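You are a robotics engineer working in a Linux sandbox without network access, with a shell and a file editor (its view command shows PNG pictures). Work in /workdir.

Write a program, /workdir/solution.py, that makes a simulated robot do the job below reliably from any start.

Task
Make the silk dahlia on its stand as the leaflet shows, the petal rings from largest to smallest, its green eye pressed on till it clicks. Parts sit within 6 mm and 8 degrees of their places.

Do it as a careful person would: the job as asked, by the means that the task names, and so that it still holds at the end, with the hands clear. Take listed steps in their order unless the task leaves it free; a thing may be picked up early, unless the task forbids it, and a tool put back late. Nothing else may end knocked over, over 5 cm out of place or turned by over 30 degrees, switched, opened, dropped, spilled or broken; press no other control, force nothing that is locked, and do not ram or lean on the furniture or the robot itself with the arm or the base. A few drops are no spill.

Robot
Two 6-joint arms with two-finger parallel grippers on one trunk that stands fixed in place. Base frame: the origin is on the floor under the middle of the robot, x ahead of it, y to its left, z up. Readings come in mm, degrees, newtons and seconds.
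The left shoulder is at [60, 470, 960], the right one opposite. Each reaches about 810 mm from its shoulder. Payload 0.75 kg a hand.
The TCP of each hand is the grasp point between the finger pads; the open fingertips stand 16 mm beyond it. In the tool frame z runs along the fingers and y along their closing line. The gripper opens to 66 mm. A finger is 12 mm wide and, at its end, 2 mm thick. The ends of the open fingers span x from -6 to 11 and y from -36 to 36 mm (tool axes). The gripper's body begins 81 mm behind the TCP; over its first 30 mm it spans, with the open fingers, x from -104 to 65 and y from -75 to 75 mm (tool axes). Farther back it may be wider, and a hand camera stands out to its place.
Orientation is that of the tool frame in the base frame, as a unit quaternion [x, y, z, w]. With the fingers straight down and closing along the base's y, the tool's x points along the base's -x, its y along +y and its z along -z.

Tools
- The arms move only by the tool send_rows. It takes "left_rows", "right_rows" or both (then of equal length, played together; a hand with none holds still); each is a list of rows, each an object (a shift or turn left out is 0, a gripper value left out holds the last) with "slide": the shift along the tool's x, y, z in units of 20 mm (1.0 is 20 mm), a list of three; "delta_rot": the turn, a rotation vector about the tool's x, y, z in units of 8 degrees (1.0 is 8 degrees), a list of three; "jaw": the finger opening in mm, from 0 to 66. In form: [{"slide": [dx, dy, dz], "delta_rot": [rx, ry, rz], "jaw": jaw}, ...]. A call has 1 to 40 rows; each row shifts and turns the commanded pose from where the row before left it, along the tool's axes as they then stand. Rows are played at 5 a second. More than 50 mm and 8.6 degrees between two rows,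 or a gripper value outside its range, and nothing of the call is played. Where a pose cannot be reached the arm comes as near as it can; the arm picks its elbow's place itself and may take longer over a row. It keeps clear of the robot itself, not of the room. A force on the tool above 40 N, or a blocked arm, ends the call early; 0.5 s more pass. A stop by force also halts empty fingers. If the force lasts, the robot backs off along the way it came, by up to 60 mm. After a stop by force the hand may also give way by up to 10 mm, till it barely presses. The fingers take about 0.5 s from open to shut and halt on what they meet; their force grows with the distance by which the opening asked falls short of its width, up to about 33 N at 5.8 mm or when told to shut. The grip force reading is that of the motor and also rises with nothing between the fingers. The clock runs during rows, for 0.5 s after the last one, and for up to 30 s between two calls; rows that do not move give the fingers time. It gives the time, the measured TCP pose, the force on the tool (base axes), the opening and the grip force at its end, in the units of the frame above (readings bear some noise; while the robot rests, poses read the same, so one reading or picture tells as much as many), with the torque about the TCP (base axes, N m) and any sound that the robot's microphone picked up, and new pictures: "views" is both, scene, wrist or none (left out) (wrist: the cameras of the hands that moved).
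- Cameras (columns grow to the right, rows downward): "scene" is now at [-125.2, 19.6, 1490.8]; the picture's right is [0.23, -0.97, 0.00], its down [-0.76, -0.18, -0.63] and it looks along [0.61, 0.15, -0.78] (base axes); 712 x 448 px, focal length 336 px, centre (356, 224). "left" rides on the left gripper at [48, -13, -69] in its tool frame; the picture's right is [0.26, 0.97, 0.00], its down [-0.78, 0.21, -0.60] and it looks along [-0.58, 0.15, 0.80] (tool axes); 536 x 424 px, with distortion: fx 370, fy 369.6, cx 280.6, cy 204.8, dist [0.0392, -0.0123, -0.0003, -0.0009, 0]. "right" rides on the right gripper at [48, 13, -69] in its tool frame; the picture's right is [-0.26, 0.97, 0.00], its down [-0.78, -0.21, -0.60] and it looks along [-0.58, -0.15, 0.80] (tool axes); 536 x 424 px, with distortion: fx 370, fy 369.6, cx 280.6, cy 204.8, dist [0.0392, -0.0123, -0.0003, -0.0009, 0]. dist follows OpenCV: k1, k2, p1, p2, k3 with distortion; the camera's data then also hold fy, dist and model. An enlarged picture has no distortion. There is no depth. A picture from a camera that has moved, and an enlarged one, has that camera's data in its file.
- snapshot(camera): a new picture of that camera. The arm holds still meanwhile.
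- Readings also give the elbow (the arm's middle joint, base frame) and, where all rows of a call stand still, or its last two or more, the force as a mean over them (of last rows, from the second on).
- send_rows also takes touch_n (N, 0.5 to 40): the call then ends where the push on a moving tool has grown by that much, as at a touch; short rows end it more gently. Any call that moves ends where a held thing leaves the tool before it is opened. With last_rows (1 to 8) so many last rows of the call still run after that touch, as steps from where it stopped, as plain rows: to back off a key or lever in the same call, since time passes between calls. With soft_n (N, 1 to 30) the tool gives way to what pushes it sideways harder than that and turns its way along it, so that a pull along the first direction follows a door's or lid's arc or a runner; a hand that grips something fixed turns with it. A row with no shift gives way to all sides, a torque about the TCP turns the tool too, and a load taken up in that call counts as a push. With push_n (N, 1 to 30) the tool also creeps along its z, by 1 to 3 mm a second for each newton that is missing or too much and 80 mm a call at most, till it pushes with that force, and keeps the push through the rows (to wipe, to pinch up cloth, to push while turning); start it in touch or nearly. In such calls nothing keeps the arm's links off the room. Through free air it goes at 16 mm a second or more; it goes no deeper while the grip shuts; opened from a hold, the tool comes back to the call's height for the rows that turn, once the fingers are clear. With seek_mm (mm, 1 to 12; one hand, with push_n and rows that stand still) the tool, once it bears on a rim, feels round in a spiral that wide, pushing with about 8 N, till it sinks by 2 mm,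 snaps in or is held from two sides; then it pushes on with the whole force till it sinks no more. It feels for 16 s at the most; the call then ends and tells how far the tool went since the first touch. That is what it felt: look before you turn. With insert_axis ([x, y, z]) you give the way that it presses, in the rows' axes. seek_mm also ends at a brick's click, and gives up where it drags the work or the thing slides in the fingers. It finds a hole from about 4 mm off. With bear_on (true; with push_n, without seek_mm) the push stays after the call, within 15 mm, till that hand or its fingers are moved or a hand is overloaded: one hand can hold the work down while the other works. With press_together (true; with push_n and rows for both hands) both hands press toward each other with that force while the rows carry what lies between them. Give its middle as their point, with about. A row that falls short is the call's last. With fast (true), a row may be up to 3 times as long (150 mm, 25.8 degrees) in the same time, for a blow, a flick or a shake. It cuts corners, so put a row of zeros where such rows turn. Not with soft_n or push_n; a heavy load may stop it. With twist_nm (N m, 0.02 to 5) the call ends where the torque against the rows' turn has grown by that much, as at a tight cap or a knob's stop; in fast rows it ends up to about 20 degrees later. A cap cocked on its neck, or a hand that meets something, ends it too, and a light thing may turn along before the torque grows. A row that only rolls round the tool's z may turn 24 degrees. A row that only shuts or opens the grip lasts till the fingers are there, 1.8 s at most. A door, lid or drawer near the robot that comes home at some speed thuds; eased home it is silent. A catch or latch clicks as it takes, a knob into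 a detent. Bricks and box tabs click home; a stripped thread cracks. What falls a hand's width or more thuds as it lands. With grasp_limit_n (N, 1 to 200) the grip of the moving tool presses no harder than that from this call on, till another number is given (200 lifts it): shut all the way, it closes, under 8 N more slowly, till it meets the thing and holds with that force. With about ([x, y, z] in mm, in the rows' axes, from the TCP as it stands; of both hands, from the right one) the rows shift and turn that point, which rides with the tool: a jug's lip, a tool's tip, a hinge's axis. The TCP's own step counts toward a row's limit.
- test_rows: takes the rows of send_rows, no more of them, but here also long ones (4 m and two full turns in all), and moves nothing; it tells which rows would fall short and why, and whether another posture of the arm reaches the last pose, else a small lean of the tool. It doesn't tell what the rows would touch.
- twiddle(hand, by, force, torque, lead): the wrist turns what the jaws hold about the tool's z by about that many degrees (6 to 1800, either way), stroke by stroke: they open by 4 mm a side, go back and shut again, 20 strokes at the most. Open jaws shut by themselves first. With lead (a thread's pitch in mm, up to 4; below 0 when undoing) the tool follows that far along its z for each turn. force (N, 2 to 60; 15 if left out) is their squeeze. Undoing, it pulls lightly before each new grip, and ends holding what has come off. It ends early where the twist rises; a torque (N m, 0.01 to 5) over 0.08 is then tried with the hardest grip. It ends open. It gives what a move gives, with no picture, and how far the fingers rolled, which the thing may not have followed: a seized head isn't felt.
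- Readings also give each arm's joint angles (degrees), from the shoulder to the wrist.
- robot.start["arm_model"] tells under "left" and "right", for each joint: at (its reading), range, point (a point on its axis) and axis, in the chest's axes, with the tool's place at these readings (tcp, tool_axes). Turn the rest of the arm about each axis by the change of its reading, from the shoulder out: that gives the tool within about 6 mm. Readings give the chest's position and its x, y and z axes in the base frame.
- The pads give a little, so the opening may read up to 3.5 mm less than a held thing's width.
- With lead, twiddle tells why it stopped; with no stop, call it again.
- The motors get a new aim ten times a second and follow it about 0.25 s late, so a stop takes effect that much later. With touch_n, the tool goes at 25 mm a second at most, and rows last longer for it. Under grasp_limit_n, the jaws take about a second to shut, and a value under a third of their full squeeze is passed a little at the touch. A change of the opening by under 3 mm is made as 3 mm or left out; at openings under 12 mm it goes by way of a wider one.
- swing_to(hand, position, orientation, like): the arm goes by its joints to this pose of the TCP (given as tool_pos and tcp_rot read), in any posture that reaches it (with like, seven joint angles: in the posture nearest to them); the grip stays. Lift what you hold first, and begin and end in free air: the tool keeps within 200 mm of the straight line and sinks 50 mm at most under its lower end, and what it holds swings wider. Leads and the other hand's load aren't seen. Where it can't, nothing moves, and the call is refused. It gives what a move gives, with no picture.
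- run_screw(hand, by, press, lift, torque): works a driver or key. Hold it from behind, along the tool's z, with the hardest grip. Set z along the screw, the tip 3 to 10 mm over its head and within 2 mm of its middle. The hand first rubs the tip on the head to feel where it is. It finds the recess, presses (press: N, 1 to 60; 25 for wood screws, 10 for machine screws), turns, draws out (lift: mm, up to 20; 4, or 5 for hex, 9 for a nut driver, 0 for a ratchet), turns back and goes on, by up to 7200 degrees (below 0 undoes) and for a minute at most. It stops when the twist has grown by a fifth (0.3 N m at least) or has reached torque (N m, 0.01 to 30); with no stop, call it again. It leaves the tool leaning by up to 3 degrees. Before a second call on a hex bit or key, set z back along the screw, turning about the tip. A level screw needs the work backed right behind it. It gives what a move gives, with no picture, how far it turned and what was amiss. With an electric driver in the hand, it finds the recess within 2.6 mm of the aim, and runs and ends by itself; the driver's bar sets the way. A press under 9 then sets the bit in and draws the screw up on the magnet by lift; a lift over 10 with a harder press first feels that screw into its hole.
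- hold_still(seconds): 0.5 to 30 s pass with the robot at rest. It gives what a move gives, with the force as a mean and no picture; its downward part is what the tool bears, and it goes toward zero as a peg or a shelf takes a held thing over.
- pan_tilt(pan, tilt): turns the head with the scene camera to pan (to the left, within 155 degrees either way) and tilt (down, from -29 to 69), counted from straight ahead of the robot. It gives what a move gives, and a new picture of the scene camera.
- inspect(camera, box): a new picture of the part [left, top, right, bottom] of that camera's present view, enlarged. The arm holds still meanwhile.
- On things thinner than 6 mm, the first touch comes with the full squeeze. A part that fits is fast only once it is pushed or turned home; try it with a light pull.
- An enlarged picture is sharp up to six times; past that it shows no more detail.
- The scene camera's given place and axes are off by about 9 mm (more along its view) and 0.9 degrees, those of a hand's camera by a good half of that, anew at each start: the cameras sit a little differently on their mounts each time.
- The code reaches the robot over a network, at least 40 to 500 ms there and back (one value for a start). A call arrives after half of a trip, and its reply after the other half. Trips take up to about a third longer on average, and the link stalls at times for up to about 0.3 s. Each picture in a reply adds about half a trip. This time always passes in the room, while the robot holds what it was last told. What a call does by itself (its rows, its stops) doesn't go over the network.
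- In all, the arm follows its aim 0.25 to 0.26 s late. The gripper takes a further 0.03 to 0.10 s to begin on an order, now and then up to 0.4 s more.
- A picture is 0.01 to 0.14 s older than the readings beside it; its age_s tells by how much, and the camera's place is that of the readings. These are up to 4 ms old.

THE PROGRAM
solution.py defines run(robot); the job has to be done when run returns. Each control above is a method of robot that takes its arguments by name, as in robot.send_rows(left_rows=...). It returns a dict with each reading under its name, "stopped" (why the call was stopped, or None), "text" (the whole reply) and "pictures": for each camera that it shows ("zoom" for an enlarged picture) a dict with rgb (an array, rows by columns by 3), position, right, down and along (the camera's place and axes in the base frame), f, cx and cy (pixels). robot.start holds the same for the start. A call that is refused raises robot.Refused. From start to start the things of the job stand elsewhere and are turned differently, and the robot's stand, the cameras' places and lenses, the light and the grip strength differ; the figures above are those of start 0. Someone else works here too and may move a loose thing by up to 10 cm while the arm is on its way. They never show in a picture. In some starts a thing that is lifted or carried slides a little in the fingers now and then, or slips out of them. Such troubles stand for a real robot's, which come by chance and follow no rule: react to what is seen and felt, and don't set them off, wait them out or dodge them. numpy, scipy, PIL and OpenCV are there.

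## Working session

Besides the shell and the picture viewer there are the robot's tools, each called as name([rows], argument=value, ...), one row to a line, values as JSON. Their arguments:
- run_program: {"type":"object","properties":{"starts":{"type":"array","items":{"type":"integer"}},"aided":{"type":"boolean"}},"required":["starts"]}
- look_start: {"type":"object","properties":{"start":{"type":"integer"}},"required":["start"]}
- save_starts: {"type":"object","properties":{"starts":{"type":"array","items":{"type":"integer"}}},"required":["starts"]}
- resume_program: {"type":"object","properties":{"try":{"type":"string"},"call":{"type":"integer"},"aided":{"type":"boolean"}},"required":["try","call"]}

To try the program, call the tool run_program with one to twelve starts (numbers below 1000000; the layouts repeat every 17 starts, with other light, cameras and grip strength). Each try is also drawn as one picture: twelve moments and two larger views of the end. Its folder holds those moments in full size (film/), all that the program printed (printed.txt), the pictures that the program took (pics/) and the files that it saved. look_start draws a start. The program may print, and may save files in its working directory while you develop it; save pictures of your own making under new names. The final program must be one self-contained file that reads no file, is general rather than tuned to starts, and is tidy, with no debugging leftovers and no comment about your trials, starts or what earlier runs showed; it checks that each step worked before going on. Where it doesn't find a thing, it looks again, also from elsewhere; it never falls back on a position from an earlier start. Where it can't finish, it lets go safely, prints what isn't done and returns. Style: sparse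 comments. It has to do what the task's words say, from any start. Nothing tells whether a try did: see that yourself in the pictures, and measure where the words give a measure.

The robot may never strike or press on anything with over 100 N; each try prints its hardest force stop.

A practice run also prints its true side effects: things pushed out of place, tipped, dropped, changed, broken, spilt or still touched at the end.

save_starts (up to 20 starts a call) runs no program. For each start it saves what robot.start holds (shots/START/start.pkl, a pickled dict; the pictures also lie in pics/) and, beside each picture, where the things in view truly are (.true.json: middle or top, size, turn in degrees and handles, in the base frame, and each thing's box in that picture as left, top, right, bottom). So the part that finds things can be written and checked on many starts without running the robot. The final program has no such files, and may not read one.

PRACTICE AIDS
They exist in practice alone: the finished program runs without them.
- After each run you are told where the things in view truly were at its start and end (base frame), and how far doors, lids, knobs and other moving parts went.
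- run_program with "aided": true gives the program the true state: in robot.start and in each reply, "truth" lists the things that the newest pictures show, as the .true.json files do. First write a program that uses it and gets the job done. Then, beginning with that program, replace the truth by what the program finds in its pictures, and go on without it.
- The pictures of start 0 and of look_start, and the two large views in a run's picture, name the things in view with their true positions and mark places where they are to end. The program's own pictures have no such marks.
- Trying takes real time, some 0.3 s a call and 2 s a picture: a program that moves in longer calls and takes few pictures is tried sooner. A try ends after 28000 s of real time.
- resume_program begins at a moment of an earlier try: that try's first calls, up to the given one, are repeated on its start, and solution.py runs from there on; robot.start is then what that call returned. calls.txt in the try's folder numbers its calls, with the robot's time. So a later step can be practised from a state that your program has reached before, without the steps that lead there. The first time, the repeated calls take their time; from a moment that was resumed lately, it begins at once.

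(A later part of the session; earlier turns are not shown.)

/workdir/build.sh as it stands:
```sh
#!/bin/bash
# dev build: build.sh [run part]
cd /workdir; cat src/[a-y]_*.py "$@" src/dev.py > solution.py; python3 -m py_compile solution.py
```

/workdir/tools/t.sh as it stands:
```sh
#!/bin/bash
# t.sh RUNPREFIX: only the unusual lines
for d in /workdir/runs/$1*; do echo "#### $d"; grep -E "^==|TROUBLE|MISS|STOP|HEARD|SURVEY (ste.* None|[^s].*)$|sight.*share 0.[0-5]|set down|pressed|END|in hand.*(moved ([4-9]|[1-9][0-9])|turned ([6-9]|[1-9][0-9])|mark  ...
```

View /tmp/m.png

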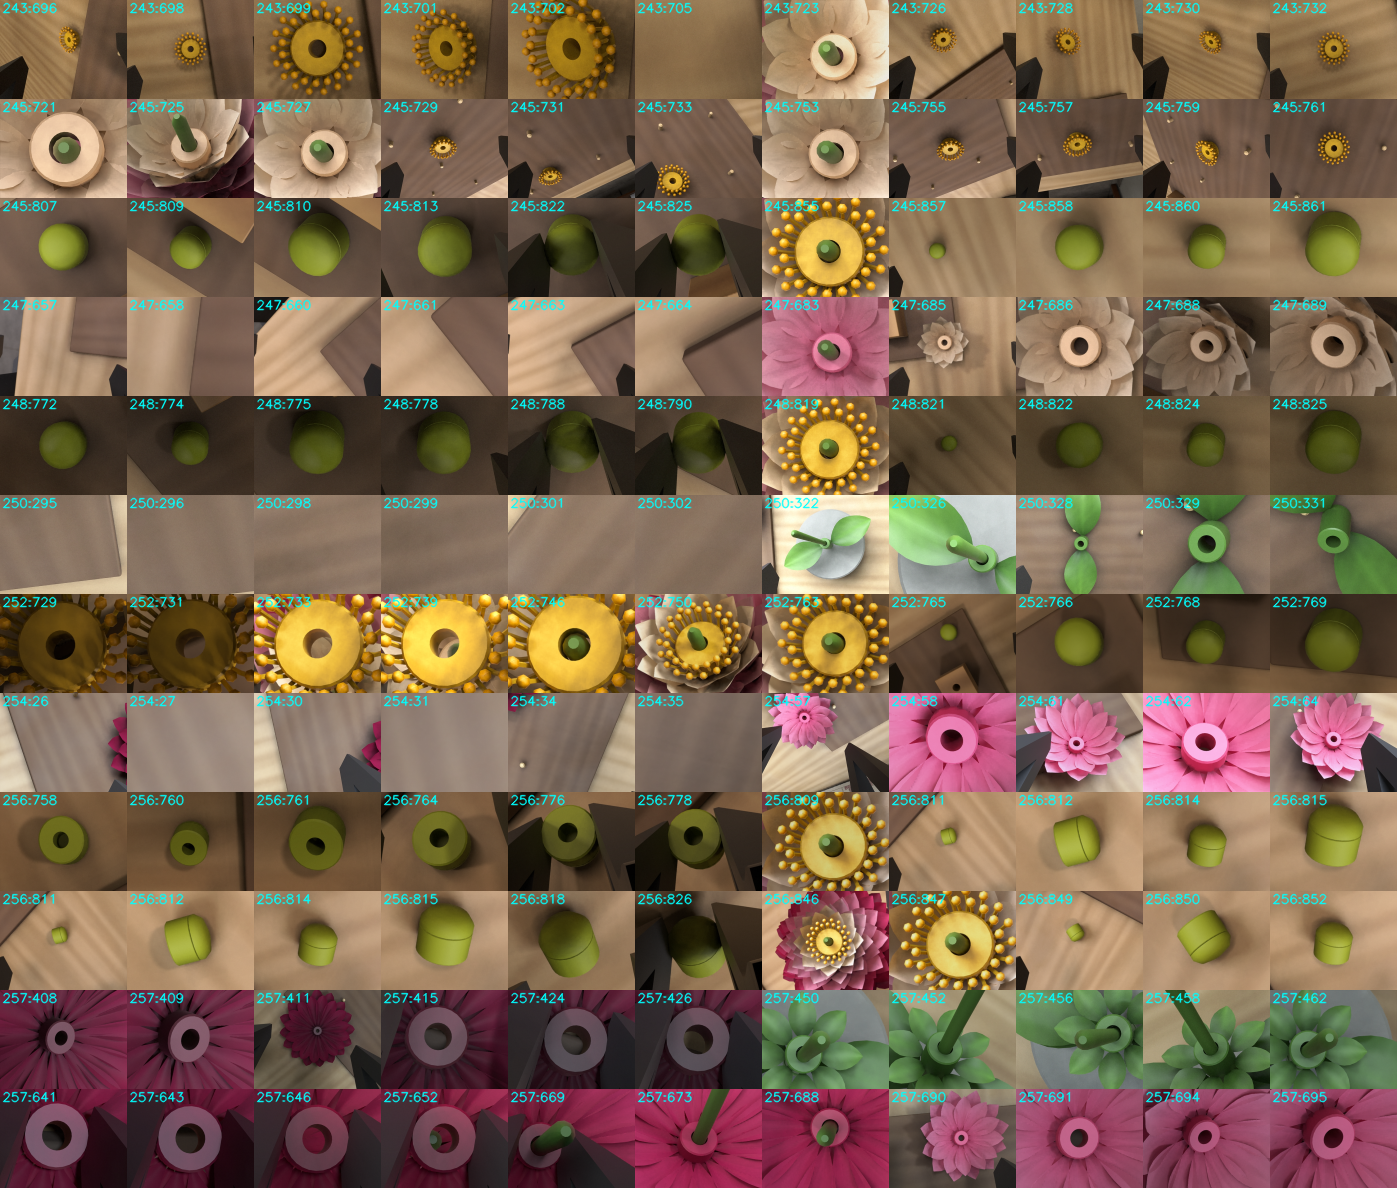

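```bash
cd /workdir
cp /tmp/final_089.py final_089.bak; ./build.sh
```

```text
(no output)
```

run_program(starts=[259,260,261,262,263,264,265,266], aided=true)

```text
start 259: the program ran to its end; ended at 1266 s after 792 calls; force stops 0; side effects: none; picture: runs/091_start259/film.png
truly, at the start (base frame, mm): flower stand middle [424.0, 57.0, 760.0], turned -79.0 degrees; dahlia stem middle [552.0, -358.0, 837.0], turned -90.0 degrees; dahlia leaf collar middle [331.0, -198.0, 757.0], turned -51.0 degrees; dahlia leaf collar middle [630.0, -363.0, 750.0], turned 121.0 degrees; dahlia calyx middle [499.0, -215.0, 754.0], turned -71.0 degrees; petal ring middle [497.0, 380.0, 754.0], turned -93.0 degrees; petal ring middle [308.0, 212.0, 758.0], turned 86.0 degrees; petal ring middle [322.0, 419.0, 760.0], turned -175.0 degrees; petal ring middle [446.0, 227.0, 761.0], turned 35.0 degrees; petal ring middle [592.0, -167.0, 762.0], turned -107.0 degrees; petal ring middle [377.0, -298.0, 760.0], turned -77.0 degrees; stamen crown middle [534.0, -398.0, 755.0], turned -158.0 degrees; flower eye middle [480.0, -369.0, 755.0], turned 17.0 degrees; dahlia parts board middle [446.0, 306.0, 747.0], turned -93.0 degrees; dahlia trimmings board middle [465.0, -280.0, 757.0], turned -90.0 degrees
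truly, at the end (base frame, mm): flower stand middle [424.0, 57.0, 760.0], turned -79.0 degrees; dahlia leaf collar middle [425.0, 56.0, 811.0], turned 130.0 degrees; dahlia leaf collar middle [426.0, 56.0, 829.0], turned 130.0 degrees; petal ring middle [426.0, 56.0, 856.0], turned -89.0 degrees; petal ring middle [426.0, 56.0, 869.0], turned 150.0 degrees; petal ring middle [426.0, 55.0, 881.0], turned -117.0 degrees; petal ring middle [426.0, 55.0, 891.0], turned 88.0 degrees; petal ring middle [427.0, 55.0, 900.0], turned -50.0 degrees; petal ring middle [427.0, 55.0, 907.0], turned 143.0 degrees; stamen crown middle [427.0, 55.0, 911.0], turned 146.0 degrees; flower eye middle [427.0, 55.0, 921.0], turned -175.0 degrees; dahlia parts board middle [446.0, 306.0, 747.0], turned -93.0 degrees; dahlia trimmings board middle [465.0, -280.0, 757.0], turned -90.0 degrees

start 260: the program ran to its end; ended at 1202 s after 793 calls; force stops 0; side effects: none; picture: runs/091_start260/film.png
truly, at the start (base frame, mm): flower stand middle [405.0, -38.0, 760.0], turned -141.0 degrees; dahlia stem middle [558.0, -400.0, 837.0], turned -89.0 degrees; dahlia leaf collar middle [516.0, -283.0, 757.0], turned -89.0 degrees; dahlia leaf collar middle [583.0, -281.0, 757.0], turned -89.0 degrees; dahlia calyx middle [447.0, -244.0, 754.0], turned -89.0 degrees; petal ring middle [580.0, 367.0, 754.0], turned 178.0 degrees; petal ring middle [378.0, 138.0, 758.0], turned 118.0 degrees; petal ring middle [408.0, 365.0, 760.0], turned 174.0 degrees; petal ring middle [559.0, 180.0, 761.0], turned -61.0 degrees; petal ring middle [305.0, -257.0, 756.0], turned 18.0 degrees; petal ring middle [366.0, -424.0, 760.0], turned -12.0 degrees; stamen crown middle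 [465.0, -462.0, 747.0], turned -39.0 degrees; flower eye middle [514.0, -370.0, 755.0], turned 52.0 degrees; dahlia trimmings board middle [469.0, -324.0, 757.0], turned -89.0 degrees; dahlia parts board middle [448.0, 256.0, 747.0], turned -88.0 degrees
truly, at the end (base frame, mm): flower stand middle [405.0, -38.0, 760.0], turned -141.0 degrees; dahlia leaf collar middle [403.0, -38.0, 811.0], turned -107.0 degrees; dahlia leaf collar middle [403.0, -37.0, 829.0], turned 70.0 degrees; petal ring middle [402.0, -37.0, 856.0], turned -127.0 degrees; petal ring middle [401.0, -37.0, 869.0], turned -130.0 degrees; petal ring middle [402.0, -37.0, 881.0], turned 8.0 degrees; petal ring middle [402.0, -37.0, 891.0], turned 160.0 degrees; petal ring middle [401.0, -37.0, 900.0], turned -54.0 degrees; petal ring middle [401.0, -37.0, 907.0], turned 144.0 degrees; stamen crown middle [401.0, -37.0, 911.0], turned -77.0 degrees; flower eye middle [401.0, -37.0, 921.0], turned -83.0 degrees; dahlia trimmings board middle [468.0, -324.0, 757.0], turned -89.0 degrees; dahlia parts board middle [448.0, 256.0, 747.0], turned -88.0 degrees

start 261: the program ran to its end; ended at 1305 s after 784 calls; force stops 0; side effects: none; picture: runs/091_start261/film.png
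truly, at the start (base frame, mm): flower stand middle [440.0, -38.0, 760.0], turned -58.0 degrees; dahlia stem middle [552.0, -358.0, 837.0], turned -90.0 degrees; dahlia leaf collar middle [513.0, -240.0, 757.0], turned -90.0 degrees; dahlia leaf collar middle [594.0, -199.0, 757.0], turned -117.0 degrees; dahlia calyx middle [445.0, -200.0, 754.0], turned -90.0 degrees; petal ring middle [625.0, 350.0, 748.0], turned 108.0 degrees; petal ring middle [327.0, 261.0, 758.0], turned 83.0 degrees; petal ring middle [447.0, 400.0, 760.0], turned 42.0 degrees; petal ring middle [447.0, 241.0, 761.0], turned 71.0 degrees; petal ring middle [312.0, -147.0, 755.0], turned 174.0 degrees; petal ring middle [627.0, -316.0, 754.0], turned -18.0 degrees; stamen crown middle [591.0, -390.0, 755.0], turned 95.0 degrees; flower eye middle [452.0, -376.0, 755.0], turned 25.0 degrees; dahlia trimmings board middle [465.0, -280.0, 757.0], turned -90.0 degrees; dahlia parts board middle [450.0, 330.0, 747.0], turned -94.0 degrees; dahlia leaflet middle [773.0, 32.0, 873.0], turned -89.0 degrees
truly, at the end (base frame, mm): flower stand middle [440.0, -38.0, 760.0], turned -58.0 degrees; dahlia leaf collar middle [440.0, -37.0, 811.0], turned -75.0 degrees; dahlia leaf collar middle [439.0, -37.0, 829.0], turned -74.0 degrees; petal ring middle [440.0, -36.0, 856.0], turned 49.0 degrees; petal ring middle [440.0, -35.0, 869.0], turned -102.0 degrees; petal ring middle [440.0, -35.0, 881.0], turned 160.0 degrees; petal ring middle [440.0, -35.0, 891.0], turned -165.0 degrees; petal ring middle [440.0, -34.0, 900.0], turned 29.0 degrees; petal ring middle [440.0, -34.0, 907.0], turned -30.0 degrees; stamen crown middle [440.0, -34.0, 911.0], turned 119.0 degrees; flower eye middle [440.0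, -34.0, 921.0], turned 114.0 degrees; dahlia parts board middle [451.0, 330.0, 747.0], turned -94.0 degrees; dahlia trimmings board middle [465.0, -280.0, 757.0], turned -90.0 degrees

start 262: the program ran to its end; ended at 1472 s after 881 calls; force stops 0; side effects: none; picture: runs/091_start262/film.png
truly, at the start (base frame, mm): flower stand middle [414.0, 54.0, 760.0], turned -13.0 degrees; dahlia stem middle [602.0, -308.0, 837.0], turned -90.0 degrees; dahlia leaf collar middle [569.0, -196.0, 757.0], turned 77.0 degrees; dahlia leaf collar middle [630.0, -190.0, 757.0], turned -90.0 degrees; dahlia calyx middle [495.0, -150.0, 754.0], turned -90.0 degrees; petal ring middle [661.0, 471.0, 754.0], turned -36.0 degrees; petal ring middle [476.0, 274.0, 758.0], turned 125.0 degrees; petal ring middle [484.0, 468.0, 760.0], turned -73.0 degrees; petal ring middle [360.0, 418.0, 754.0], turned -19.0 degrees; petal ring middle [385.0, -97.0, 755.0], turned 111.0 degrees; petal ring middle [411.0, -363.0, 753.0], turned 60.0 degrees; stamen crown middle [459.0, -254.0, 755.0], turned -123.0 degrees; flower eye middle [641.0, -313.0, 755.0], turned 131.0 degrees; dahlia trimmings board middle [515.0, -230.0, 757.0], turned -90.0 degrees; dahlia parts board middle [531.0, 381.0, 747.0], turned -90.0 degrees
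truly, at the end (base frame, mm): flower stand middle [414.0, 54.0, 760.0], turned -13.0 degrees; dahlia leaf collar middle [413.0, 53.0, 829.0], turned 111.0 degrees; dahlia leaf collar middle [413.0, 53.0, 811.0], turned -70.0 degrees; petal ring middle [413.0, 51.0, 856.0], turned 55.0 degrees; petal ring middle [413.0, 51.0, 869.0], turned -56.0 degrees; petal ring middle [412.0, 51.0, 881.0], turned 147.0 degrees; petal ring middle [413.0, 51.0, 891.0], turned -149.0 degrees; petal ring middle [412.0, 51.0, 900.0], turned 24.0 degrees; petal ring middle [412.0, 50.0, 907.0], turned -130.0 degrees; stamen crown middle [412.0, 50.0, 911.0], turned 17.0 degrees; flower eye middle [412.0, 51.0, 921.0], turned -94.0 degrees; dahlia parts board middle [531.0, 381.0, 747.0], turned -90.0 degrees

start 263: the program ran to its end; ended at 1311 s after 784 calls; force stops 0; side effects: none; picture: runs/091_start263/film.png
truly, at the start (base frame, mm): flower stand middle [469.0, -54.0, 760.0], turned -163.0 degrees; dahlia stem middle [552.0, -358.0, 837.0], turned -90.0 degrees; dahlia leaf collar middle [513.0, -240.0, 757.0], turned -90.0 degrees; dahlia leaf collar middle [613.0, -176.0, 757.0], turned 93.0 degrees; dahlia calyx middle [441.0, -162.0, 754.0], turned 95.0 degrees; petal ring middle [590.0, 420.0, 754.0], turned -49.0 degrees; petal ring middle [424.0, 172.0, 756.0], turned 95.0 degrees; petal ring middle [330.0, 310.0, 760.0], turned 22.0 degrees; petal ring middle [594.0, 184.0, 761.0], turned 129.0 degrees; petal ring middle [355.0, -181.0, 762.0], turned 101.0 degrees; petal ring middle [459.0, -412.0, 754.0], turned 140.0 degrees; stamen crown middle [621.0, -350.0, 752.0], turned 120.0 degrees; flower eye middle [369.0, -290.0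, 755.0], turned 102.0 degrees; dahlia trimmings board middle [465.0, -280.0, 757.0], turned -90.0 degrees; dahlia parts board middle [474.0, 300.0, 747.0], turned -89.0 degrees
truly, at the end (base frame, mm): flower stand middle [469.0, -54.0, 760.0], turned -163.0 degrees; dahlia leaf collar middle [468.0, -54.0, 811.0], turned -72.0 degrees; dahlia leaf collar middle [468.0, -54.0, 829.0], turned 107.0 degrees; petal ring middle [467.0, -53.0, 856.0], turned 170.0 degrees; petal ring middle [467.0, -54.0, 869.0], turned 132.0 degrees; petal ring middle [467.0, -54.0, 881.0], turned -156.0 degrees; petal ring middle [467.0, -54.0, 891.0], turned 134.0 degrees; petal ring middle [466.0, -54.0, 900.0], turned -69.0 degrees; petal ring middle [466.0, -54.0, 907.0], turned -126.0 degrees; stamen crown middle [466.0, -54.0, 911.0], turned -108.0 degrees; flower eye middle [466.0, -54.0, 921.0], turned 15.0 degrees; dahlia parts board middle [474.0, 300.0, 747.0], turned -89.0 degrees; dahlia trimmings board middle [465.0, -280.0, 757.0], turned -90.0 degrees

start 264: the program ran to its end; ended at 1528 s after 911 calls; force stops 0; side effects: none; picture: runs/091_start264/film.png
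truly, at the start (base frame, mm): flower stand middle [457.0, -10.0, 760.0], turned 129.0 degrees; dahlia stem middle [558.0, -321.0, 837.0], turned -91.0 degrees; dahlia leaf collar middle [521.0, -202.0, 757.0], turned -91.0 degrees; dahlia leaf collar middle [588.0, -203.0, 757.0], turned -91.0 degrees; dahlia calyx middle [453.0, -161.0, 754.0], turned -91.0 degrees; petal ring middle [547.0, 394.0, 754.0], turned -87.0 degrees; petal ring middle [397.0, 243.0, 758.0], turned -65.0 degrees; petal ring middle [367.0, 434.0, 760.0], turned -52.0 degrees; petal ring middle [580.0, 260.0, 761.0], turned 171.0 degrees; petal ring middle [336.0, -147.0, 762.0], turned 101.0 degrees; petal ring middle [608.0, -351.0, 760.0], turned -51.0 degrees; stamen crown middle [394.0, -346.0, 755.0], turned -153.0 degrees; flower eye middle [361.0, -231.0, 755.0], turned 22.0 degrees; dahlia trimmings board middle [472.0, -241.0, 757.0], turned -91.0 degrees; dahlia parts board middle [468.0, 334.0, 747.0], turned -87.0 degrees
truly, at the end (base frame, mm): flower stand middle [457.0, -10.0, 760.0], turned 129.0 degrees; dahlia leaf collar middle [458.0, -9.0, 811.0], turned 47.0 degrees; dahlia leaf collar middle [459.0, -8.0, 829.0], turned 47.0 degrees; petal ring middle [459.0, -8.0, 856.0], turned 150.0 degrees; petal ring middle [459.0, -8.0, 869.0], turned 80.0 degrees; petal ring middle [460.0, -8.0, 881.0], turned 100.0 degrees; petal ring middle [460.0, -7.0, 891.0], turned 171.0 degrees; petal ring middle [460.0, -7.0, 900.0], turned 153.0 degrees; petal ring middle [460.0, -7.0, 907.0], turned -45.0 degrees; stamen crown middle [460.0, -7.0, 911.0], turned -23.0 degrees; flower eye middle [460.0, -8.0, 921.0], turned 149.0 degrees; dahlia parts board middle [468.0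, 335.0, 747.0], turned -87.0 degrees

start 265: the program ran to its end; ended at 1565 s after 812 calls; force stops 0; side effects: none; picture: runs/091_start265/film.png
truly, at the start (base frame, mm): flower stand middle [467.0, 85.0, 760.0], turned 151.0 degrees; dahlia stem middle [555.0, -283.0, 837.0], turned -96.0 degrees; dahlia leaf collar middle [529.0, -161.0, 757.0], turned -96.0 degrees; dahlia leaf collar middle [595.0, -168.0, 757.0], turned -96.0 degrees; dahlia calyx middle [323.0, -116.0, 750.0], turned 93.0 degrees; petal ring middle [558.0, 495.0, 754.0], turned -89.0 degrees; petal ring middle [348.0, 314.0, 758.0], turned 106.0 degrees; petal ring middle [340.0, 507.0, 760.0], turned -24.0 degrees; petal ring middle [481.0, 334.0, 761.0], turned 122.0 degrees; petal ring middle [333.0, -201.0, 762.0], turned 72.0 degrees; petal ring middle [393.0, -319.0, 754.0], turned -158.0 degrees; stamen crown middle [459.0, -306.0, 755.0], turned 175.0 degrees; flower eye middle [589.0, -255.0, 755.0], turned 40.0 degrees; dahlia trimmings board middle [477.0, -196.0, 757.0], turned -96.0 degrees; dahlia parts board middle [434.0, 401.0, 747.0], turned -87.0 degrees
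truly, at the end (base frame, mm): flower stand middle [467.0, 85.0, 760.0], turned 151.0 degrees; dahlia leaf collar middle [468.0, 84.0, 829.0], turned -40.0 degrees; dahlia leaf collar middle [468.0, 84.0, 811.0], turned -35.0 degrees; petal ring middle [468.0, 84.0, 856.0], turned 37.0 degrees; petal ring middle [469.0, 83.0, 869.0], turned -165.0 degrees; petal ring middle [469.0, 83.0, 881.0], turned 33.0 degrees; petal ring middle [468.0, 83.0, 891.0], turned -155.0 degrees; petal ring middle [469.0, 83.0, 900.0], turned -110.0 degrees; petal ring middle [468.0, 82.0, 907.0], turned 8.0 degrees; stamen crown middle [468.0, 82.0, 911.0], turned -29.0 degrees; flower eye middle [469.0, 82.0, 921.0], turned -76.0 degrees; dahlia parts board middle [434.0, 401.0, 747.0], turned -87.0 degrees

start 266: the program ran to its end; ended at 571 s after 326 calls; force stops 0; side effects: none; picture: runs/091_start266/film.png
truly, at the start (base frame, mm): flower stand middle [474.0, 111.0, 760.0], turned 25.0 degrees; dahlia stem middle [555.0, -268.0, 837.0], turned -87.0 degrees; dahlia leaf collar middle [510.0, -153.0, 757.0], turned -87.0 degrees; dahlia leaf collar middle [592.0, -116.0, 757.0], turned -81.0 degrees; dahlia calyx middle [449.0, -154.0, 754.0], turned -98.0 degrees; petal ring middle [602.0, 438.0, 754.0], turned 14.0 degrees; petal ring middle [392.0, 307.0, 758.0], turned 163.0 degrees; petal ring middle [443.0, 448.0, 760.0], turned 51.0 degrees; petal ring middle [538.0, 287.0, 761.0], turned 74.0 degrees; petal ring middle [316.0, -93.0, 762.0], turned 150.0 degrees; petal ring middle [364.0, -217.0, 760.0], turned 142.0 degrees; stamen crown middle [507.0, -266.0, 755.0], turned -44.0 degrees; flower eye middle [592.0, -307.0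, 755.0], turned -112.0 degrees; dahlia trimmings board middle [464.0, -195.0, 757.0], turned -87.0 degrees; dahlia parts board middle [464.0, 335.0, 747.0], turned -96.0 degrees
truly, at the end (base frame, mm): flower stand middle [474.0, 111.0, 760.0], turned 25.0 degrees; dahlia stem middle [555.0, -268.0, 837.0], turned -87.0 degrees; dahlia leaf collar middle [510.0, -153.0, 757.0], turned -87.0 degrees; dahlia leaf collar middle [592.0, -116.0, 757.0], turned -81.0 degrees; dahlia calyx middle [449.0, -154.0, 754.0], turned -98.0 degrees; petal ring middle [602.0, 438.0, 754.0], turned 14.0 degrees; petal ring middle [392.0, 307.0, 758.0], turned 163.0 degrees; petal ring middle [443.0, 448.0, 760.0], turned 51.0 degrees; petal ring middle [538.0, 287.0, 761.0], turned 74.0 degrees; petal ring middle [316.0, -93.0, 762.0], turned 150.0 degrees; petal ring middle [364.0, -217.0, 760.0], turned 142.0 degrees; stamen crown middle [507.0, -266.0, 755.0], turned -44.0 degrees; flower eye middle [592.0, -307.0, 755.0], turned -112.0 degrees; dahlia parts board middle [464.0, 335.0, 747.0], turned -96.0 degrees
Stopped, as the stand's hole is not where it was expected. Not in place: stem, first leaf collar, second leaf collar, calyx, 124 mm ring, 110 mm ring, 96 mm ring, 82 mm ring, 62 mm ring, 48 mm ring, stamen crown, eye.
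```

```bash
cd /workdir && cut -c1-170 runs/091_start266/notes.txt | head -70; bash tools/t.sh 091 | grep -v -A100 XXXX | head -70
```

```text
== survey []
== calibrate ['left']
  [47] calibrated left 82 mm ring 8 [-0.    0.21 -0.42  1.16 -1.11  0.61] scatter 0.32
tip left [ 2.84  0.5  17.55] 0.5685483870967742
== calibrate ['right']
  [88] calibrated right 62 mm ring 9 [ 0.    0.07 -0.08 -4.34 -0.5   5.31] scatter 0.16
tip right [ 2.79 -0.5  17.37] 0.6184738955823293
== align []
  [98]    sight stand's hole [440.48 127.95 780.  ] share 0.00
  [98] TROUBLE the stand's hole is not where it was expected
  [118]    sight stand's hole [440.49 128.02 780.  ] share 0.00
  [118] TROUBLE the stand's hole is not where it was expected
  [138]    sight stand's hole [440.45 127.9  780.  ] share 0.00
  [138] TROUBLE the stand's hole is not where it was expected
  [158]    sight stand's hole [440.48 127.97 780.  ] share 0.00
  [158] TROUBLE the stand's hole is not where it was expected
  [178]    sight stand's hole [440.42 127.84 780.  ] share 0.00
  [178] TROUBLE the stand's hole is not where it was expected
  [198]    sight stand's hole [440.51 127.99 780.  ] share 0.00
  [198] TROUBLE the stand's hole is not where it was expected
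  [218]    sight stand's hole [440.41 127.79 780.  ] share 0.00
  [218] TROUBLE the stand's hole is not where it was expected
  [238]    sight stand's hole [440.48 127.98 780.  ] share 0.00
  [238] TROUBLE the stand's hole is not where it was expected
  [258]    sight stand's hole [440.46 127.97 780.  ] share 0.00
  [258] TROUBLE the stand's hole is not where it was expected
  [278]    sight stand's hole [440.48 127.98 780.  ] share 0.00
  [278] TROUBLE the stand's hole is not where it was expected
  [298]    sight stand's hole [440.48 128.   780.  ] share 0.00
  [298] TROUBLE the stand's hole is not where it was expected
  [318]    sight stand's hole [440.4  127.81 780.  ] share 0.00
  [318] TROUBLE the stand's hole is not where it was expected
Stopped, as the stand's hole is not where it was expected. Not in place: stem, first leaf collar, second leaf collar, calyx, 124 mm ring, 110 mm ring, 96 mm ring, 82 mm r
END calls 326 cpu 108
rss 499
#### /workdir/runs/091_start259
== put_on ['calyx']
  [311] TROUBLE the calyx has moved
== put_on ['eye']
  [778] pressed [-0.9  -0.28 -9.87] [ 1.1  2.6 11.1]
END calls 792 cpu 96
#### /workdir/runs/091_start260
== put_on ['eye']
  [779] pressed [  0.45   0.07 -10.43] [ 2.1  0.7 11.2]
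END calls 793 cpu 90
#### /workdir/runs/091_start261
== put_on ['48 mm ring']
  [610] in hand [-1.91  1.47 20.66] moved 1.7 turned 8.1 lean 62.6 side -3.0 seen 62.6 -3.3 mark 0.99 45.1
== put_on ['eye']
  [720] in hand [ 2.29  0.75 12.27] moved 1.4 turned 15.1 lean 24.6 side 4.8 seen 24.4 3.5 mark 0.70 14.7
  [734] pressed [ 0.75  1.94 -1.29] [6.8 5.4 8.7]
  [734] MISS [ 0.75  1.94 -1.29] [6.8 5.4 8.7]
  [744] in hand [ 2.89 -0.02 13.39] moved 1.0 turned 13.2 lean 39.3 side -1.1 seen 38.6 -1.0 mark 0.61 14.7
  [770] pressed [ -1.35  -0.77 -11.63] [ 2.   2.4 11.1]
END calls 784 cpu 88
#### /workdir/runs/091_start262
== align []
  [103]    sight stand's hole [412.37  59.68 769.98] share 0.47
== set_stem []
  [141]    sight stem's tip [402.26  57.06 996.51] share 0.47
  [141] TROUBLE the stem's tip is not where it was expected
  [158]    sight stem's tip [405.65  57.4  994.13] share 0.40
  [158] TROUBLE the stem's tip is not where it was expected
  [175]    sight stem's tip [405.41  56.83 996.91] share 0.38
  [175] TROUBLE the stem's tip is not where it was expected
  [235]    sight stem's tip [412.21  54.25 921.65] share 0.46
  [235] TROUBLE the stem's tip is not where it was expected
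== put_on ['eye']
  [793] TROUBLE a place is out of the right hand's reach
  [798] set down eye [ 525.5  -449.5   748.38] tilt 11
  [867] pressed [ -0.57  -0.46 -10.24] [ 0.7  1.4 12.1]
END calls 881 cpu 132
#### /workdir/runs/091_start263
== put_on ['eye']
  [770] pressed [ -0.05  -0.02 -11.4 ] [ 2.6  1.2 11.8]
END calls 784 cpu 90
#### /workdir/runs/091_start264
== put_on ['first leaf collar']
  [225] MISS [1.02 0.96 0.94] [5.9 3.9 6.7]
== put_on ['second leaf collar']
  [307] MISS [0.36 3.99 0.53] [5.  3.6 7.9]
== put_on ['48 mm ring']
  [674] TROUBLE the 48 mm ring is not where it was seen
  [732] MISS [-0.04  1.85  0.91] [6.1 3.8 8.6]
== put_on ['eye']
  [865] pressed [ 3.6   1.46 -2.23] [1.7 4.8 9.5]
  [865] MISS [ 3.6   1.46 -2.23] [1.7 4.8 9.5]
  [897] pressed [ -0.22  -0.71 -11.19] [ 0.2 -1.8 11.4]
END calls 911 cpu 105
#### /workdir/runs/091_start265
== put_on ['stamen crown']
  [632] TROUBLE the stamen crown is not where it was seen
== put_on ['eye']
  [725] TROUBLE a place is out of the right hand's reach
  [730] set down eye [ 525.5  -449.5   748.27] tilt 10
  [798] pressed [ -0.9   -0.81 -11.45] [ 0.9  1.2 11.9]
END calls 812 cpu 105
#### /workdir/runs/091_start266
== align []
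  [98]    sight stand's hole [440.48 127.95 780.  ] share 0.00
  [98] TROUBLE the stand's hole is not where it was expected
  [118]    sight stand's hole [440.49 128.02 780.  ] share 0.00
  [118] TROUBLE the stand's hole is not where it was expected
  [138]    sight stand's hole [440.45 127.9  780.  ] share 0.00
  [138] TROUBLE the stand's hole is not where it was expected
```

```bash
cd /workdir && cat src/c_view.py; sed -n 1,140p src/d_find.py
```

```text
class Camera:
    """A pinhole camera."""

    def __init__(self, eye, axes, f, middle, size):
        self.eye, self.axes, self.f = np.array(eye, float), np.array(axes, float), f
        self.middle, self.size = np.array(middle), np.array(size)

    def depth(self, points):
        return (points - self.eye) @ self.axes[2]

    def scale(self, point):
        """Pixels a millimetre."""
        return self.f / self.depth(point)

    def project(self, points):
        local = (np.asarray(points) - self.eye) @ self.axes.T
        return self.middle + self.f * local[..., :2] / local[..., 2:]

    def ray(self, pixels):
        local = (np.asarray(pixels) - self.middle) / self.f
        return local @ self.axes[:2] + self.axes[2]

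    def on_plane(self, pixels, point, normal=UP):
        ray = self.ray(pixels)
        return self.eye + ray * ((point - self.eye) @ normal / (ray @ normal))[..., None]

    def shows(self, pixels):
        return ((pixels > 1) & (pixels < self.size - 1)).all(-1)

    def box(self, points, border=0.0):
        """The box round these points, for an enlarged picture."""
        points = np.atleast_2d(points)
        pixels, border = self.project(points), border * self.scale(points.mean(0))
        low, high = pixels.min(0) - border, pixels.max(0) + border
        half = np.clip(((high - low) / self.size).max(), 1 / 6, 1) * self.size / 2
        middle = np.clip((low + high) / 2, half, self.size - half)
        return np.r_[middle - half, middle + half].tolist()


class View(Camera):
    """A picture with its camera."""

    def __init__(self, pic):
        rgb = pic["rgb"]
        super().__init__(pic["position"], [pic["right"], pic["down"], pic["along"]], pic["f"],
                         [pic["cx"], pic["cy"]], rgb.shape[1::-1])
        self.rgb = cv2.GaussianBlur(rgb.astype(np.float32), (0, 0), 0.8)

    def colours(self, pixels):
        grid = (pixels - 0.5).astype(np.float32).reshape(len(pixels), -1, 2)
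        found = cv2.remap(self.rgb, grid, None, cv2.INTER_LINEAR, borderMode=cv2.BORDER_REPLICATE)
        return found.reshape(pixels.shape[:-1] + (3,))

    def edges(self, pixels, normals, reach):
        """Offset and strength of the sharpest colour step along each normal."""
        steps = np.arange(-reach - 1, reach + 1.01, 0.5)
        strip = self.colours(pixels[:, None] + normals[:, None] * steps[:, None])
        slope = norm(strip[:, 4:] - strip[:, :-4]) / 2
        peak = np.clip(slope.argmax(1), 1, slope.shape[1] - 2)
        a, b, c = (slope[np.arange(len(peak)), peak + k] for k in (-1, 0, 1))
        offset = steps[peak + 2] + 0.25 * np.clip((a - c) / np.minimum(a - 2 * b + c, -1e-6), -2, 2)
        return offset, b * ((b >= a) & (b >= c) & self.shows(pixels))


def circle(centre, axis, radius, count=48):
    u, v = cross_axes(axis)
    a = np.arange(count)[:, None] * 2 * np.pi / count
    return centre + radius * (u * np.cos(a) + v * np.sin(a))


def line_outline(view, lines):
    a, b = view.project(lines[:, 0]), view.project(lines[:, 1])
    return (a + b) / 2, unit(b - a)[:, ::-1] * [1, -1]


def circle_lines(centre, axis, radius, count=48):
    points = circle(centre, axis, radius, count)
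    return np.stack([points, np.roll(points, -1, 0)], 1)


def hull_lines(view, corners, closed, step):
    """A convex shape's outline in short pieces, without the edges between corners from `closed` on."""
    pixels = view.project(corners)
    hull = cv2.convexHull(pixels.astype(np.float32), returnPoints=False).ravel()
    lines = []
    for a, b in zip(hull, np.roll(hull, -1)):
        if min(a, b) < closed:
            count = int(norm(pixels[a] - pixels[b]) / view.scale(corners[a]) / step) + 1
            points = np.linspace(corners[a], corners[b], count + 1)
            lines += zip(points[:-1], points[1:])
    return np.array(lines)


def turned_lines(view, top, axis, profile, step, open_end=False):
    """The outline of a convex turned shape, given as (radius, depth below its top)."""
    corners = np.vstack([circle(top - axis * depth, axis, radius) for radius, depth in profile])
    return hull_lines(view, corners, len(corners) - 48 * open_end, step)


def fit_shape(views, shape, top, axis, reaches, doubt=(10, 5)):
    """Shift and tilt shape(view, top, axis) onto the edges; also gives the share of it that lies on one.

    The doubt about the given pose is in mm and degrees."""
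    first = top, axis
    for reach in reaches:
        marks = []
        for view in views:
            lines = shape(view, top, axis)
            pixels, normals = line_outline(view, lines)
            offset, strength = view.edges(pixels, normals, reach)
            good = strength > 1.0
            found = pixels + normals * offset[:, None]
            marks.append((view, lines.mean(1)[good] - top, found[good], normals[good], len(good)))
        sides = np.array(cross_axes(axis))

        def misses(x):
            R = turn(x[3:] @ sides)
            return np.concatenate([np.sum((view.project(top + x[:3] + points @ R.T) - pixels) * normals, 1)
                                   for view, points, pixels, normals, _ in marks])

        def errors(x):
            miss = misses(x) / max(0.6, reach / 6)
            return np.r_[np.sign(miss) * np.sqrt(np.log1p(miss ** 2)), (top + x[:3] - first[0]) / doubt[0],
                         np.degrees(turn(x[3:] @ sides) @ axis - first[1]) / doubt[1]]

        x = least_squares(errors, np.zeros(5), max_nfev=15, xtol=1e-4, ftol=1e-4).x
        share = np.sum(np.abs(misses(x)) < 1.3) / sum(mark[4] for mark in marks)
        top, axis = top + x[:3], turn(x[3:] @ sides) @ axis
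    return top, axis, share


RAYS = 192
STEM_LENGTH, KNOB, TIP_HEIGHT = 178.0, 122.0, 143.5  # the knob counts down from the tip, the tip up from the stand
STEM_TIP = ((1, 0), (2.46, 3.5), (2.46, 8))
PROFILES = {"yellow": ((10.9, -4.9), (14.9, -2.8), (14.9, -1.6), (8.7, 8.8)),
            "green": ((1, 0), (2.5, 3.5), (6.4, KNOB), (6.4, KNOB + 11), (2.5, STEM_LENGTH))}
EYE_PROFILE = ((3, 0.3), (6.2, 1.4), (8, 3.7), (8, 13.4), (7.4, 14))


def edge_field(view, scale):
    """Edge directions as doubled angles, with strong edges counting no more than clear ones."""
    small = cv2.resize(view.rgb, None, fx=scale, fy=scale, interpolation=cv2.INTER_AREA)
    small = cv2.GaussianBlur(np.log(small + 25), (0, 0), 0.6)
    gx, gy = (cv2.Sobel(small, cv2.CV_32F, *d) / 8 for d in ((1, 0), (0, 1)))
    field = np.dstack([(gx * gx - gy * gy).sum(2), (2 * gx * gy).sum(2)])
    return field / (norm(field)[..., None] + 0.03 ** 2)


def candidates(view, guess, axes, shape, detail, spread, sizes=(0.92, 1, 1.08), count=5):
    """Places and axes near the guess at which a shape fits the edges best; detail is in mm."""
    scale = min(1.0, 1 / view.scale(guess) / detail)
    field = edge_field(view, scale)
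    middle = view.project(guess)
    best, which, tried = np.full(field.shape[:2], -9, np.float32), np.zeros(field.shape[:2], int), []
    for axis in axes:
        pixels, normals = line_outline(view, shape(view, guess, axis))
        doubled = np.stack([normals[:, 0] ** 2 - normals[:, 1] ** 2, 2 * normals[:, 0] * normals[:, 1]], 1)
        for size in sizes:
            cells = np.round((pixels - middle)[:, ::-1] * scale * size).astype(int)
            half = np.abs(cells).max()
            kernel = np.zeros((2 * half + 1, 2 * half + 1, 2), np.float32)
            np.add.at(kernel, tuple(cells.T + half), doubled / len(cells))
            score = sum(cv2.filter2D(field[..., k], -1, kernel[..., k], borderType=cv2.BORDER_CONSTANT) for k in (0, 1))
            which[score > best] = len(tried)
            best = np.maximum(best, score)
            tried.append((axis, size))
    rows, columns = np.nonzero((best == ndimage.maximum_filter(best, 7)) & (best > 0.12))
    pixels = (np.stack([columns, rows], 1) + 0.5) / scale
    near = np.nonzero(norm(pixels - middle) < spread * view.scale(guess))[0]
    found = []
    for i in near[np.argsort(-best[rows[near], columns[near]])][:count]:
        axis, size = tried[which[rows[i], columns[i]]]
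        found.append((view.eye + view.ray(pixels[i]) * view.depth(guess) / size, axis))
    return found


def axes_round(axis, most):
    """Directions that cover a cone about the axis."""
    u, v = cross_axes(axis)
    found = [axis]
    for tilt in np.arange(14, most + 1, 14):
        for a in np.linspace(0, 2 * np.pi, int(tilt / 2.4), endpoint=False):
            found.append(turn((u * np.cos(a) + v * np.sin(a)) * tilt) @ axis)
    return found


def circle_poses(view, pixels, radius):
    """The two (centre, axis) of a circle of this radius that is seen through these pixels."""
    ahead = unit(view.ray(pixels.mean(0)))
    frame = np.array([*cross_axes(ahead), ahead])
    local = view.ray(pixels) @ frame.T
    x, y = (local[:, :2] / local[:, 2:]).T
    a, b, c, d, e = np.linalg.lstsq(np.stack([x * x, 2 * x * y, y * y, 2 * x, 2 * y], 1), np.ones(len(x)), rcond=None)[0]
    (low, mid, high), vectors = np.linalg.eigh([[a, b, d], [b, c, e], [d, e, -1]])
    if not low < 0 < mid:
        return []
    along, aside = vectors[:, 0] * np.sign(vectors[2, 0]) @ frame, vectors[:, 2] @ frame
    s, c = np.sqrt((high - mid) / (high - low)), np.sqrt((mid - low) / (high - low))
    return [(view.eye + radius * (k * low * s * aside + high * c * along) / np.sqrt(-low * high), -k * s * aside - c * along)
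            for k in (-1, 1)]


def first_edges(view, centre, axis, start, end):
    """Going from one radius of a plain face to another, the radius at which its colour first changes, all round."""
    radii = np.linspace(start, end, int(abs(end - start) * view.scale(centre) * 2) + 8)
    strip = view.colours(view.project(centre + circle(0, axis, 1, RAYS)[:, None] * radii[:, None]))
    slope = norm(np.gradient(ndimage.gaussian_filter(strip, (1.5, 1.5, 0), mode=("wrap", "nearest", "nearest")), axis=1))
    most, grain = slope.max(1, keepdims=True), np.median(slope[:, :len(radii) // 4])
    ridge = (slope == ndimage.maximum_filter1d(slope, 9, 1)) & (slope > np.clip(3 * grain + 0.12, 0.03 * most, 0.7 * most))
    peak = ridge[:, 1:-1].argmax(1) + 1
    a, b, c = (slope[np.arange(RAYS), peak + k] for k in (-1, 0, 1))
    found = start + (peak + 0.5 * (a - c) / np.minimum(a - 2 * b + c, -1e-9)) * (radii[1] - start)
    return np.where(ridge[:, 1:-1].any(1), found, 0)


def rounded(radii, width):
    """The radii of the ellipse that most of these lie on."""
    a = np.arange(RAYS) * 2 * np.pi / RAYS
    waves = np.stack([np.ones(RAYS), np.cos(a), np.sin(a), np.cos(2 * a), np.sin(2 * a)], 1)
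    spacings = np.array([[0, 2, 4, 6, 8], [0, 1.25, 2.5, 3.75, 5], [0, 1, 2, 5, 6.5], [0, 1.5, 3.3, 4.8, 7.3]]) * RAYS / 10
    picks = (np.arange(RAYS)[:, None, None] + spacings.astype(int)).reshape(-1, 5) % RAYS
    fits = np.linalg.solve(waves[picks], radii[picks][..., None])[..., 0] @ waves.T
    fit = fits[np.argmax(np.sum((radii > 0) / (1 + ((fits - radii) / width) ** 2), 1))]
    for _ in range(4):
        weight = 1 / (1 + ((fit - radii) / width) ** 2)
        fit = waves @ np.linalg.lstsq(waves * weight[:, None], radii * weight, rcond=None)[0]
    return fit


def fit_bore(view, centre, axis, bore, face):
    """Both poses of a bore's rim in a flat, plain face, and a mark up to 1."""
    for _ in range(3):
        pixel = 1 / view.scale(centre)
        found = first_edges(view, centre, axis, bore + 1.9, bore - 1.3)
        radii = rounded(found, 0.7 * pixel)
        rim = view.project(centre + circle(0, axis, 1, RAYS) * radii[:, None])
        poses = circle_poses(view, rim, bore) if np.abs(radii - bore).max() < 2.2 else []
        if not poses:
            return [(centre, axis)] * 2, 0.0
        poses.sort(key=lambda pose: -pose[1] @ axis)
        centre, axis = poses[0]
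    outer = first_edges(view, centre, axis, (bore + face) / 2, face + 1.2)
    return poses, np.mean(np.abs(found - radii) < pixel) * min(1, 0.4 + np.mean(np.abs(outer - face) < 0.3 + pixel))


def find_bore(view, guess, axis, bore, face, spread, tilt, posts=()):
    def shape(view, top, axis):
        return np.vstack([circle_lines(top, axis, radius, 96) for radius in (bore, face)])

    best = [(guess, axis)] * 2, 0.0
    found = candidates(view, guess, axes_round(axis, tilt), shape, bore / 5, spread)
    for centre, start in [*found, (guess, axis), *((centre, axis) for centre, _ in found)]:
        poses, mark = fit_bore(view, centre, start, bore, face)
        if mark > best[1] and 0.8 < view.depth(poses[0][0]) / view.depth(guess) < 1.25 and gap_to(poses[0][0], posts) > 0:
            best = sorted(poses, key=lambda pose: -pose[1] @ axis), mark
        if best[1] > 0.85:
            break
    return best


def find_shape(view, guess, axes, shape, detail, spread, fits=None, tilt=3, count=8):
    """The best fit of a shape near the guess, as (top, axis, share); `fits` can turn a fit down."""
    best = guess, axes[0], 0.0
    for top, axis in candidates(view, guess, axes, shape, detail, spread, (0.96, 1, 1.04), count):
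        reach = max(4, int(1.5 * detail * view.scale(guess)))
        found = fit_shape([view], shape, top, axis, (reach, max(2, reach // 2), 2), (0.02 * view.depth(guess), tilt))
        if found[2] > best[2] and (fits is None or fits(view, *found[:2])):
            best = found
        if best[2] > 0.85:
```

```bash
cd /workdir && sed -n 140,200p src/d_find.py; cat tools/show.py; cat tools/logs.py; python3 tools/show.py runs/091_start266 90 125 4; cp /tmp/m.png /tmp/m1.png;  python3 tools/show.py runs/091_start262 100 240 9
```

```text
        if best[2] > 0.85:
            break
    return best


def tip_lines(view, top, axis):
    return np.vstack([circle_lines(top, axis, 1, 48), turned_lines(view, top, axis, STEM_TIP, 0.35, True)])


def hole_lines(view, top, axis):
    return np.vstack([circle_lines(top, axis, 4.5), circle_lines(top - 2 * axis, axis, 3.0, 32)])


def rim_lines(view, top, axis):
    return circle_lines(top, axis, 50, 96)


def eye_lines(view, middle, axis):
    return turned_lines(view, middle + 7 * axis, axis, EYE_PROFILE, 1)


def find_eye(view, middle, axes, spread, tilt):
    """Fit the eye's outline to the patch of its own hue."""
    hue, saturation, _ = cv2.split(cv2.cvtColor(view.rgb / 255, cv2.COLOR_RGB2HSV))
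    rows, columns = np.indices(hue.shape)
    near = norm(np.dstack([columns, rows]) - view.project(middle)) < (spread + 4) * view.scale(middle)
    lime = near & (np.abs(hue - 74) < 17) & (saturation > 0.4)
    if not lime.any():
        return middle, axes[0], 0.0
    patch = copy.copy(view)
    likeness = np.clip(1.6 - np.abs(hue - np.median(hue[lime])) / 11, 0, 1) * np.clip((saturation - 0.15) / 0.2, 0, 1)
    patch.rgb = np.dstack([120 * cv2.GaussianBlur(likeness, (0, 0), 1)] * 3)
    best = middle, axes[0], 0.0
    for axis in axes:
        found = find_shape(patch, middle, [axis], eye_lines, 0.8, spread, tilt=tilt, count=2)
        if found[2] > best[2] + 0.03:
            best = found
    return best


def is_green(view, top, axis):
    red, green, blue = np.median(view.colours(view.project(circle(top, axis, 0.6, 16))), 0)
    return green > 0.97 * red and 0.36 * green < blue < 0.9 * green


def is_dark(view, top, axis):
    inner, outer = (view.colours(view.project(circle(top, axis, radius, 16))).sum(1) for radius in (1.5, 7))
    return np.median(inner) < 0.7 * np.percentile(outer, 25)


FEATURES = {"stem's tip": (tip_lines, 0.14, 0.66, is_green),
            "stand's hole": (hole_lines, 0.6, 0.42, is_dark)}


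def greenness(colours):
    red, green, blue = np.moveaxis(colours, -1, 0)
    return (green - np.maximum(red, blue)) / (red + green + blue + 10)


def find_rod(view, guess):
    """How far the stem lies to the side of the guess, and that side's direction."""
import sys
exec(open('/workdir/tools/env.py').read())
s,L=load(sys.argv[1] if '/' in sys.argv[1] else last(sys.argv[1]))
a,b=int(sys.argv[2]),int(sys.argv[3]); cols=int(sys.argv[4]) if len(sys.argv)>4 else 4
ims=[];lab=[]
for e in L:
    if a<=e['n']<=b and e['r']['pictures']:
        ims.append(pic(e)['rgb']); lab.append(f"{e['n']} {e['tag'] or ''}")
sheet(ims,cols,1400//cols,labels=lab)
import pickle, cv2, glob, numpy as np
def load(run):
    d=pickle.load(open(f'{run}/log.pkl','rb'))
    return d['start'], d['log']
def pic(e,cam=None):
    ps=e['r']['pictures']; p=dict(ps[cam] if cam else next(iter(ps.values())))
    p['rgb']=np.ascontiguousarray(cv2.imdecode(p['png'],1)[...,::-1]); return p
def last(start='*'): return sorted(glob.glob(f'runs/*_start{start}'))[-1]
def sheet(ims,cols=4,W=380,out='/tmp/m.png',labels=None):
    ims=[cv2.resize(m,(W,int(m.shape[0]*W/m.shape[1])),interpolation=cv2.INTER_AREA) for m in ims]
    H=max(m.shape[0] for m in ims); rows=(len(ims)+cols-1)//cols
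    o=np.zeros((rows*H,cols*W,3),np.uint8)
    for i,m in enumerate(ims):
        if m.ndim==2: m=np.dstack([m]*3)
        o[(i//cols)*H:(i//cols)*H+m.shape[0],(i%cols)*W:(i%cols+1)*W]=m
        if labels: cv2.putText(o,str(labels[i]),((i%cols)*W+2,(i//cols)*H+12),0,.42,(0,255,255),1,cv2.LINE_AA)
    cv2.imwrite(out,o[...,::-1])
def plot(panels,out='/tmp/m.png',W=1400,H=300):
    ims=[]
    for x,Y,name in panels:
        im=np.full((H,W,3),255,np.uint8); x=np.array(x,float); Y=np.array(Y,float).reshape(len(x),-1); lo,hi=Y.min(),Y.max()
        X=(40+(x-x.min())/np.ptp(x)*(W-50)).astype(int)
        for v in np.linspace(lo,hi,7):
            y=int(H-10-(v-lo)/(hi-lo)*(H-20)); cv2.line(im,(40,y),(W,y),(220,220,220)); cv2.putText(im,'%.1f'%v,(0,y+4),0,.4,(0,0,0))
        for k in range(0,len(x),max(1,len(x)//14)): cv2.putText(im,'%g'%x[k],(X[k],H-2),0,.4,(0,0,0))
        for k,c in zip(range(Y.shape[1]),[(0,0,255),(0,160,0),(255,0,0),(0,160,220),(200,0,200),(0,0,0)]):
            P=np.c_[X,(H-10-(Y[:,k]-lo)/(hi-lo)*(H-20)).astype(int)]
            cv2.polylines(im,[P],False,c,1,cv2.LINE_AA)
            for p in P: cv2.circle(im,tuple(map(int,p)),2,c,-1)
        cv2.putText(im,name,(60,14),0,.5,(0,0,0)); ims.append(im)
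    cv2.imwrite(out,np.vstack(ims))
```

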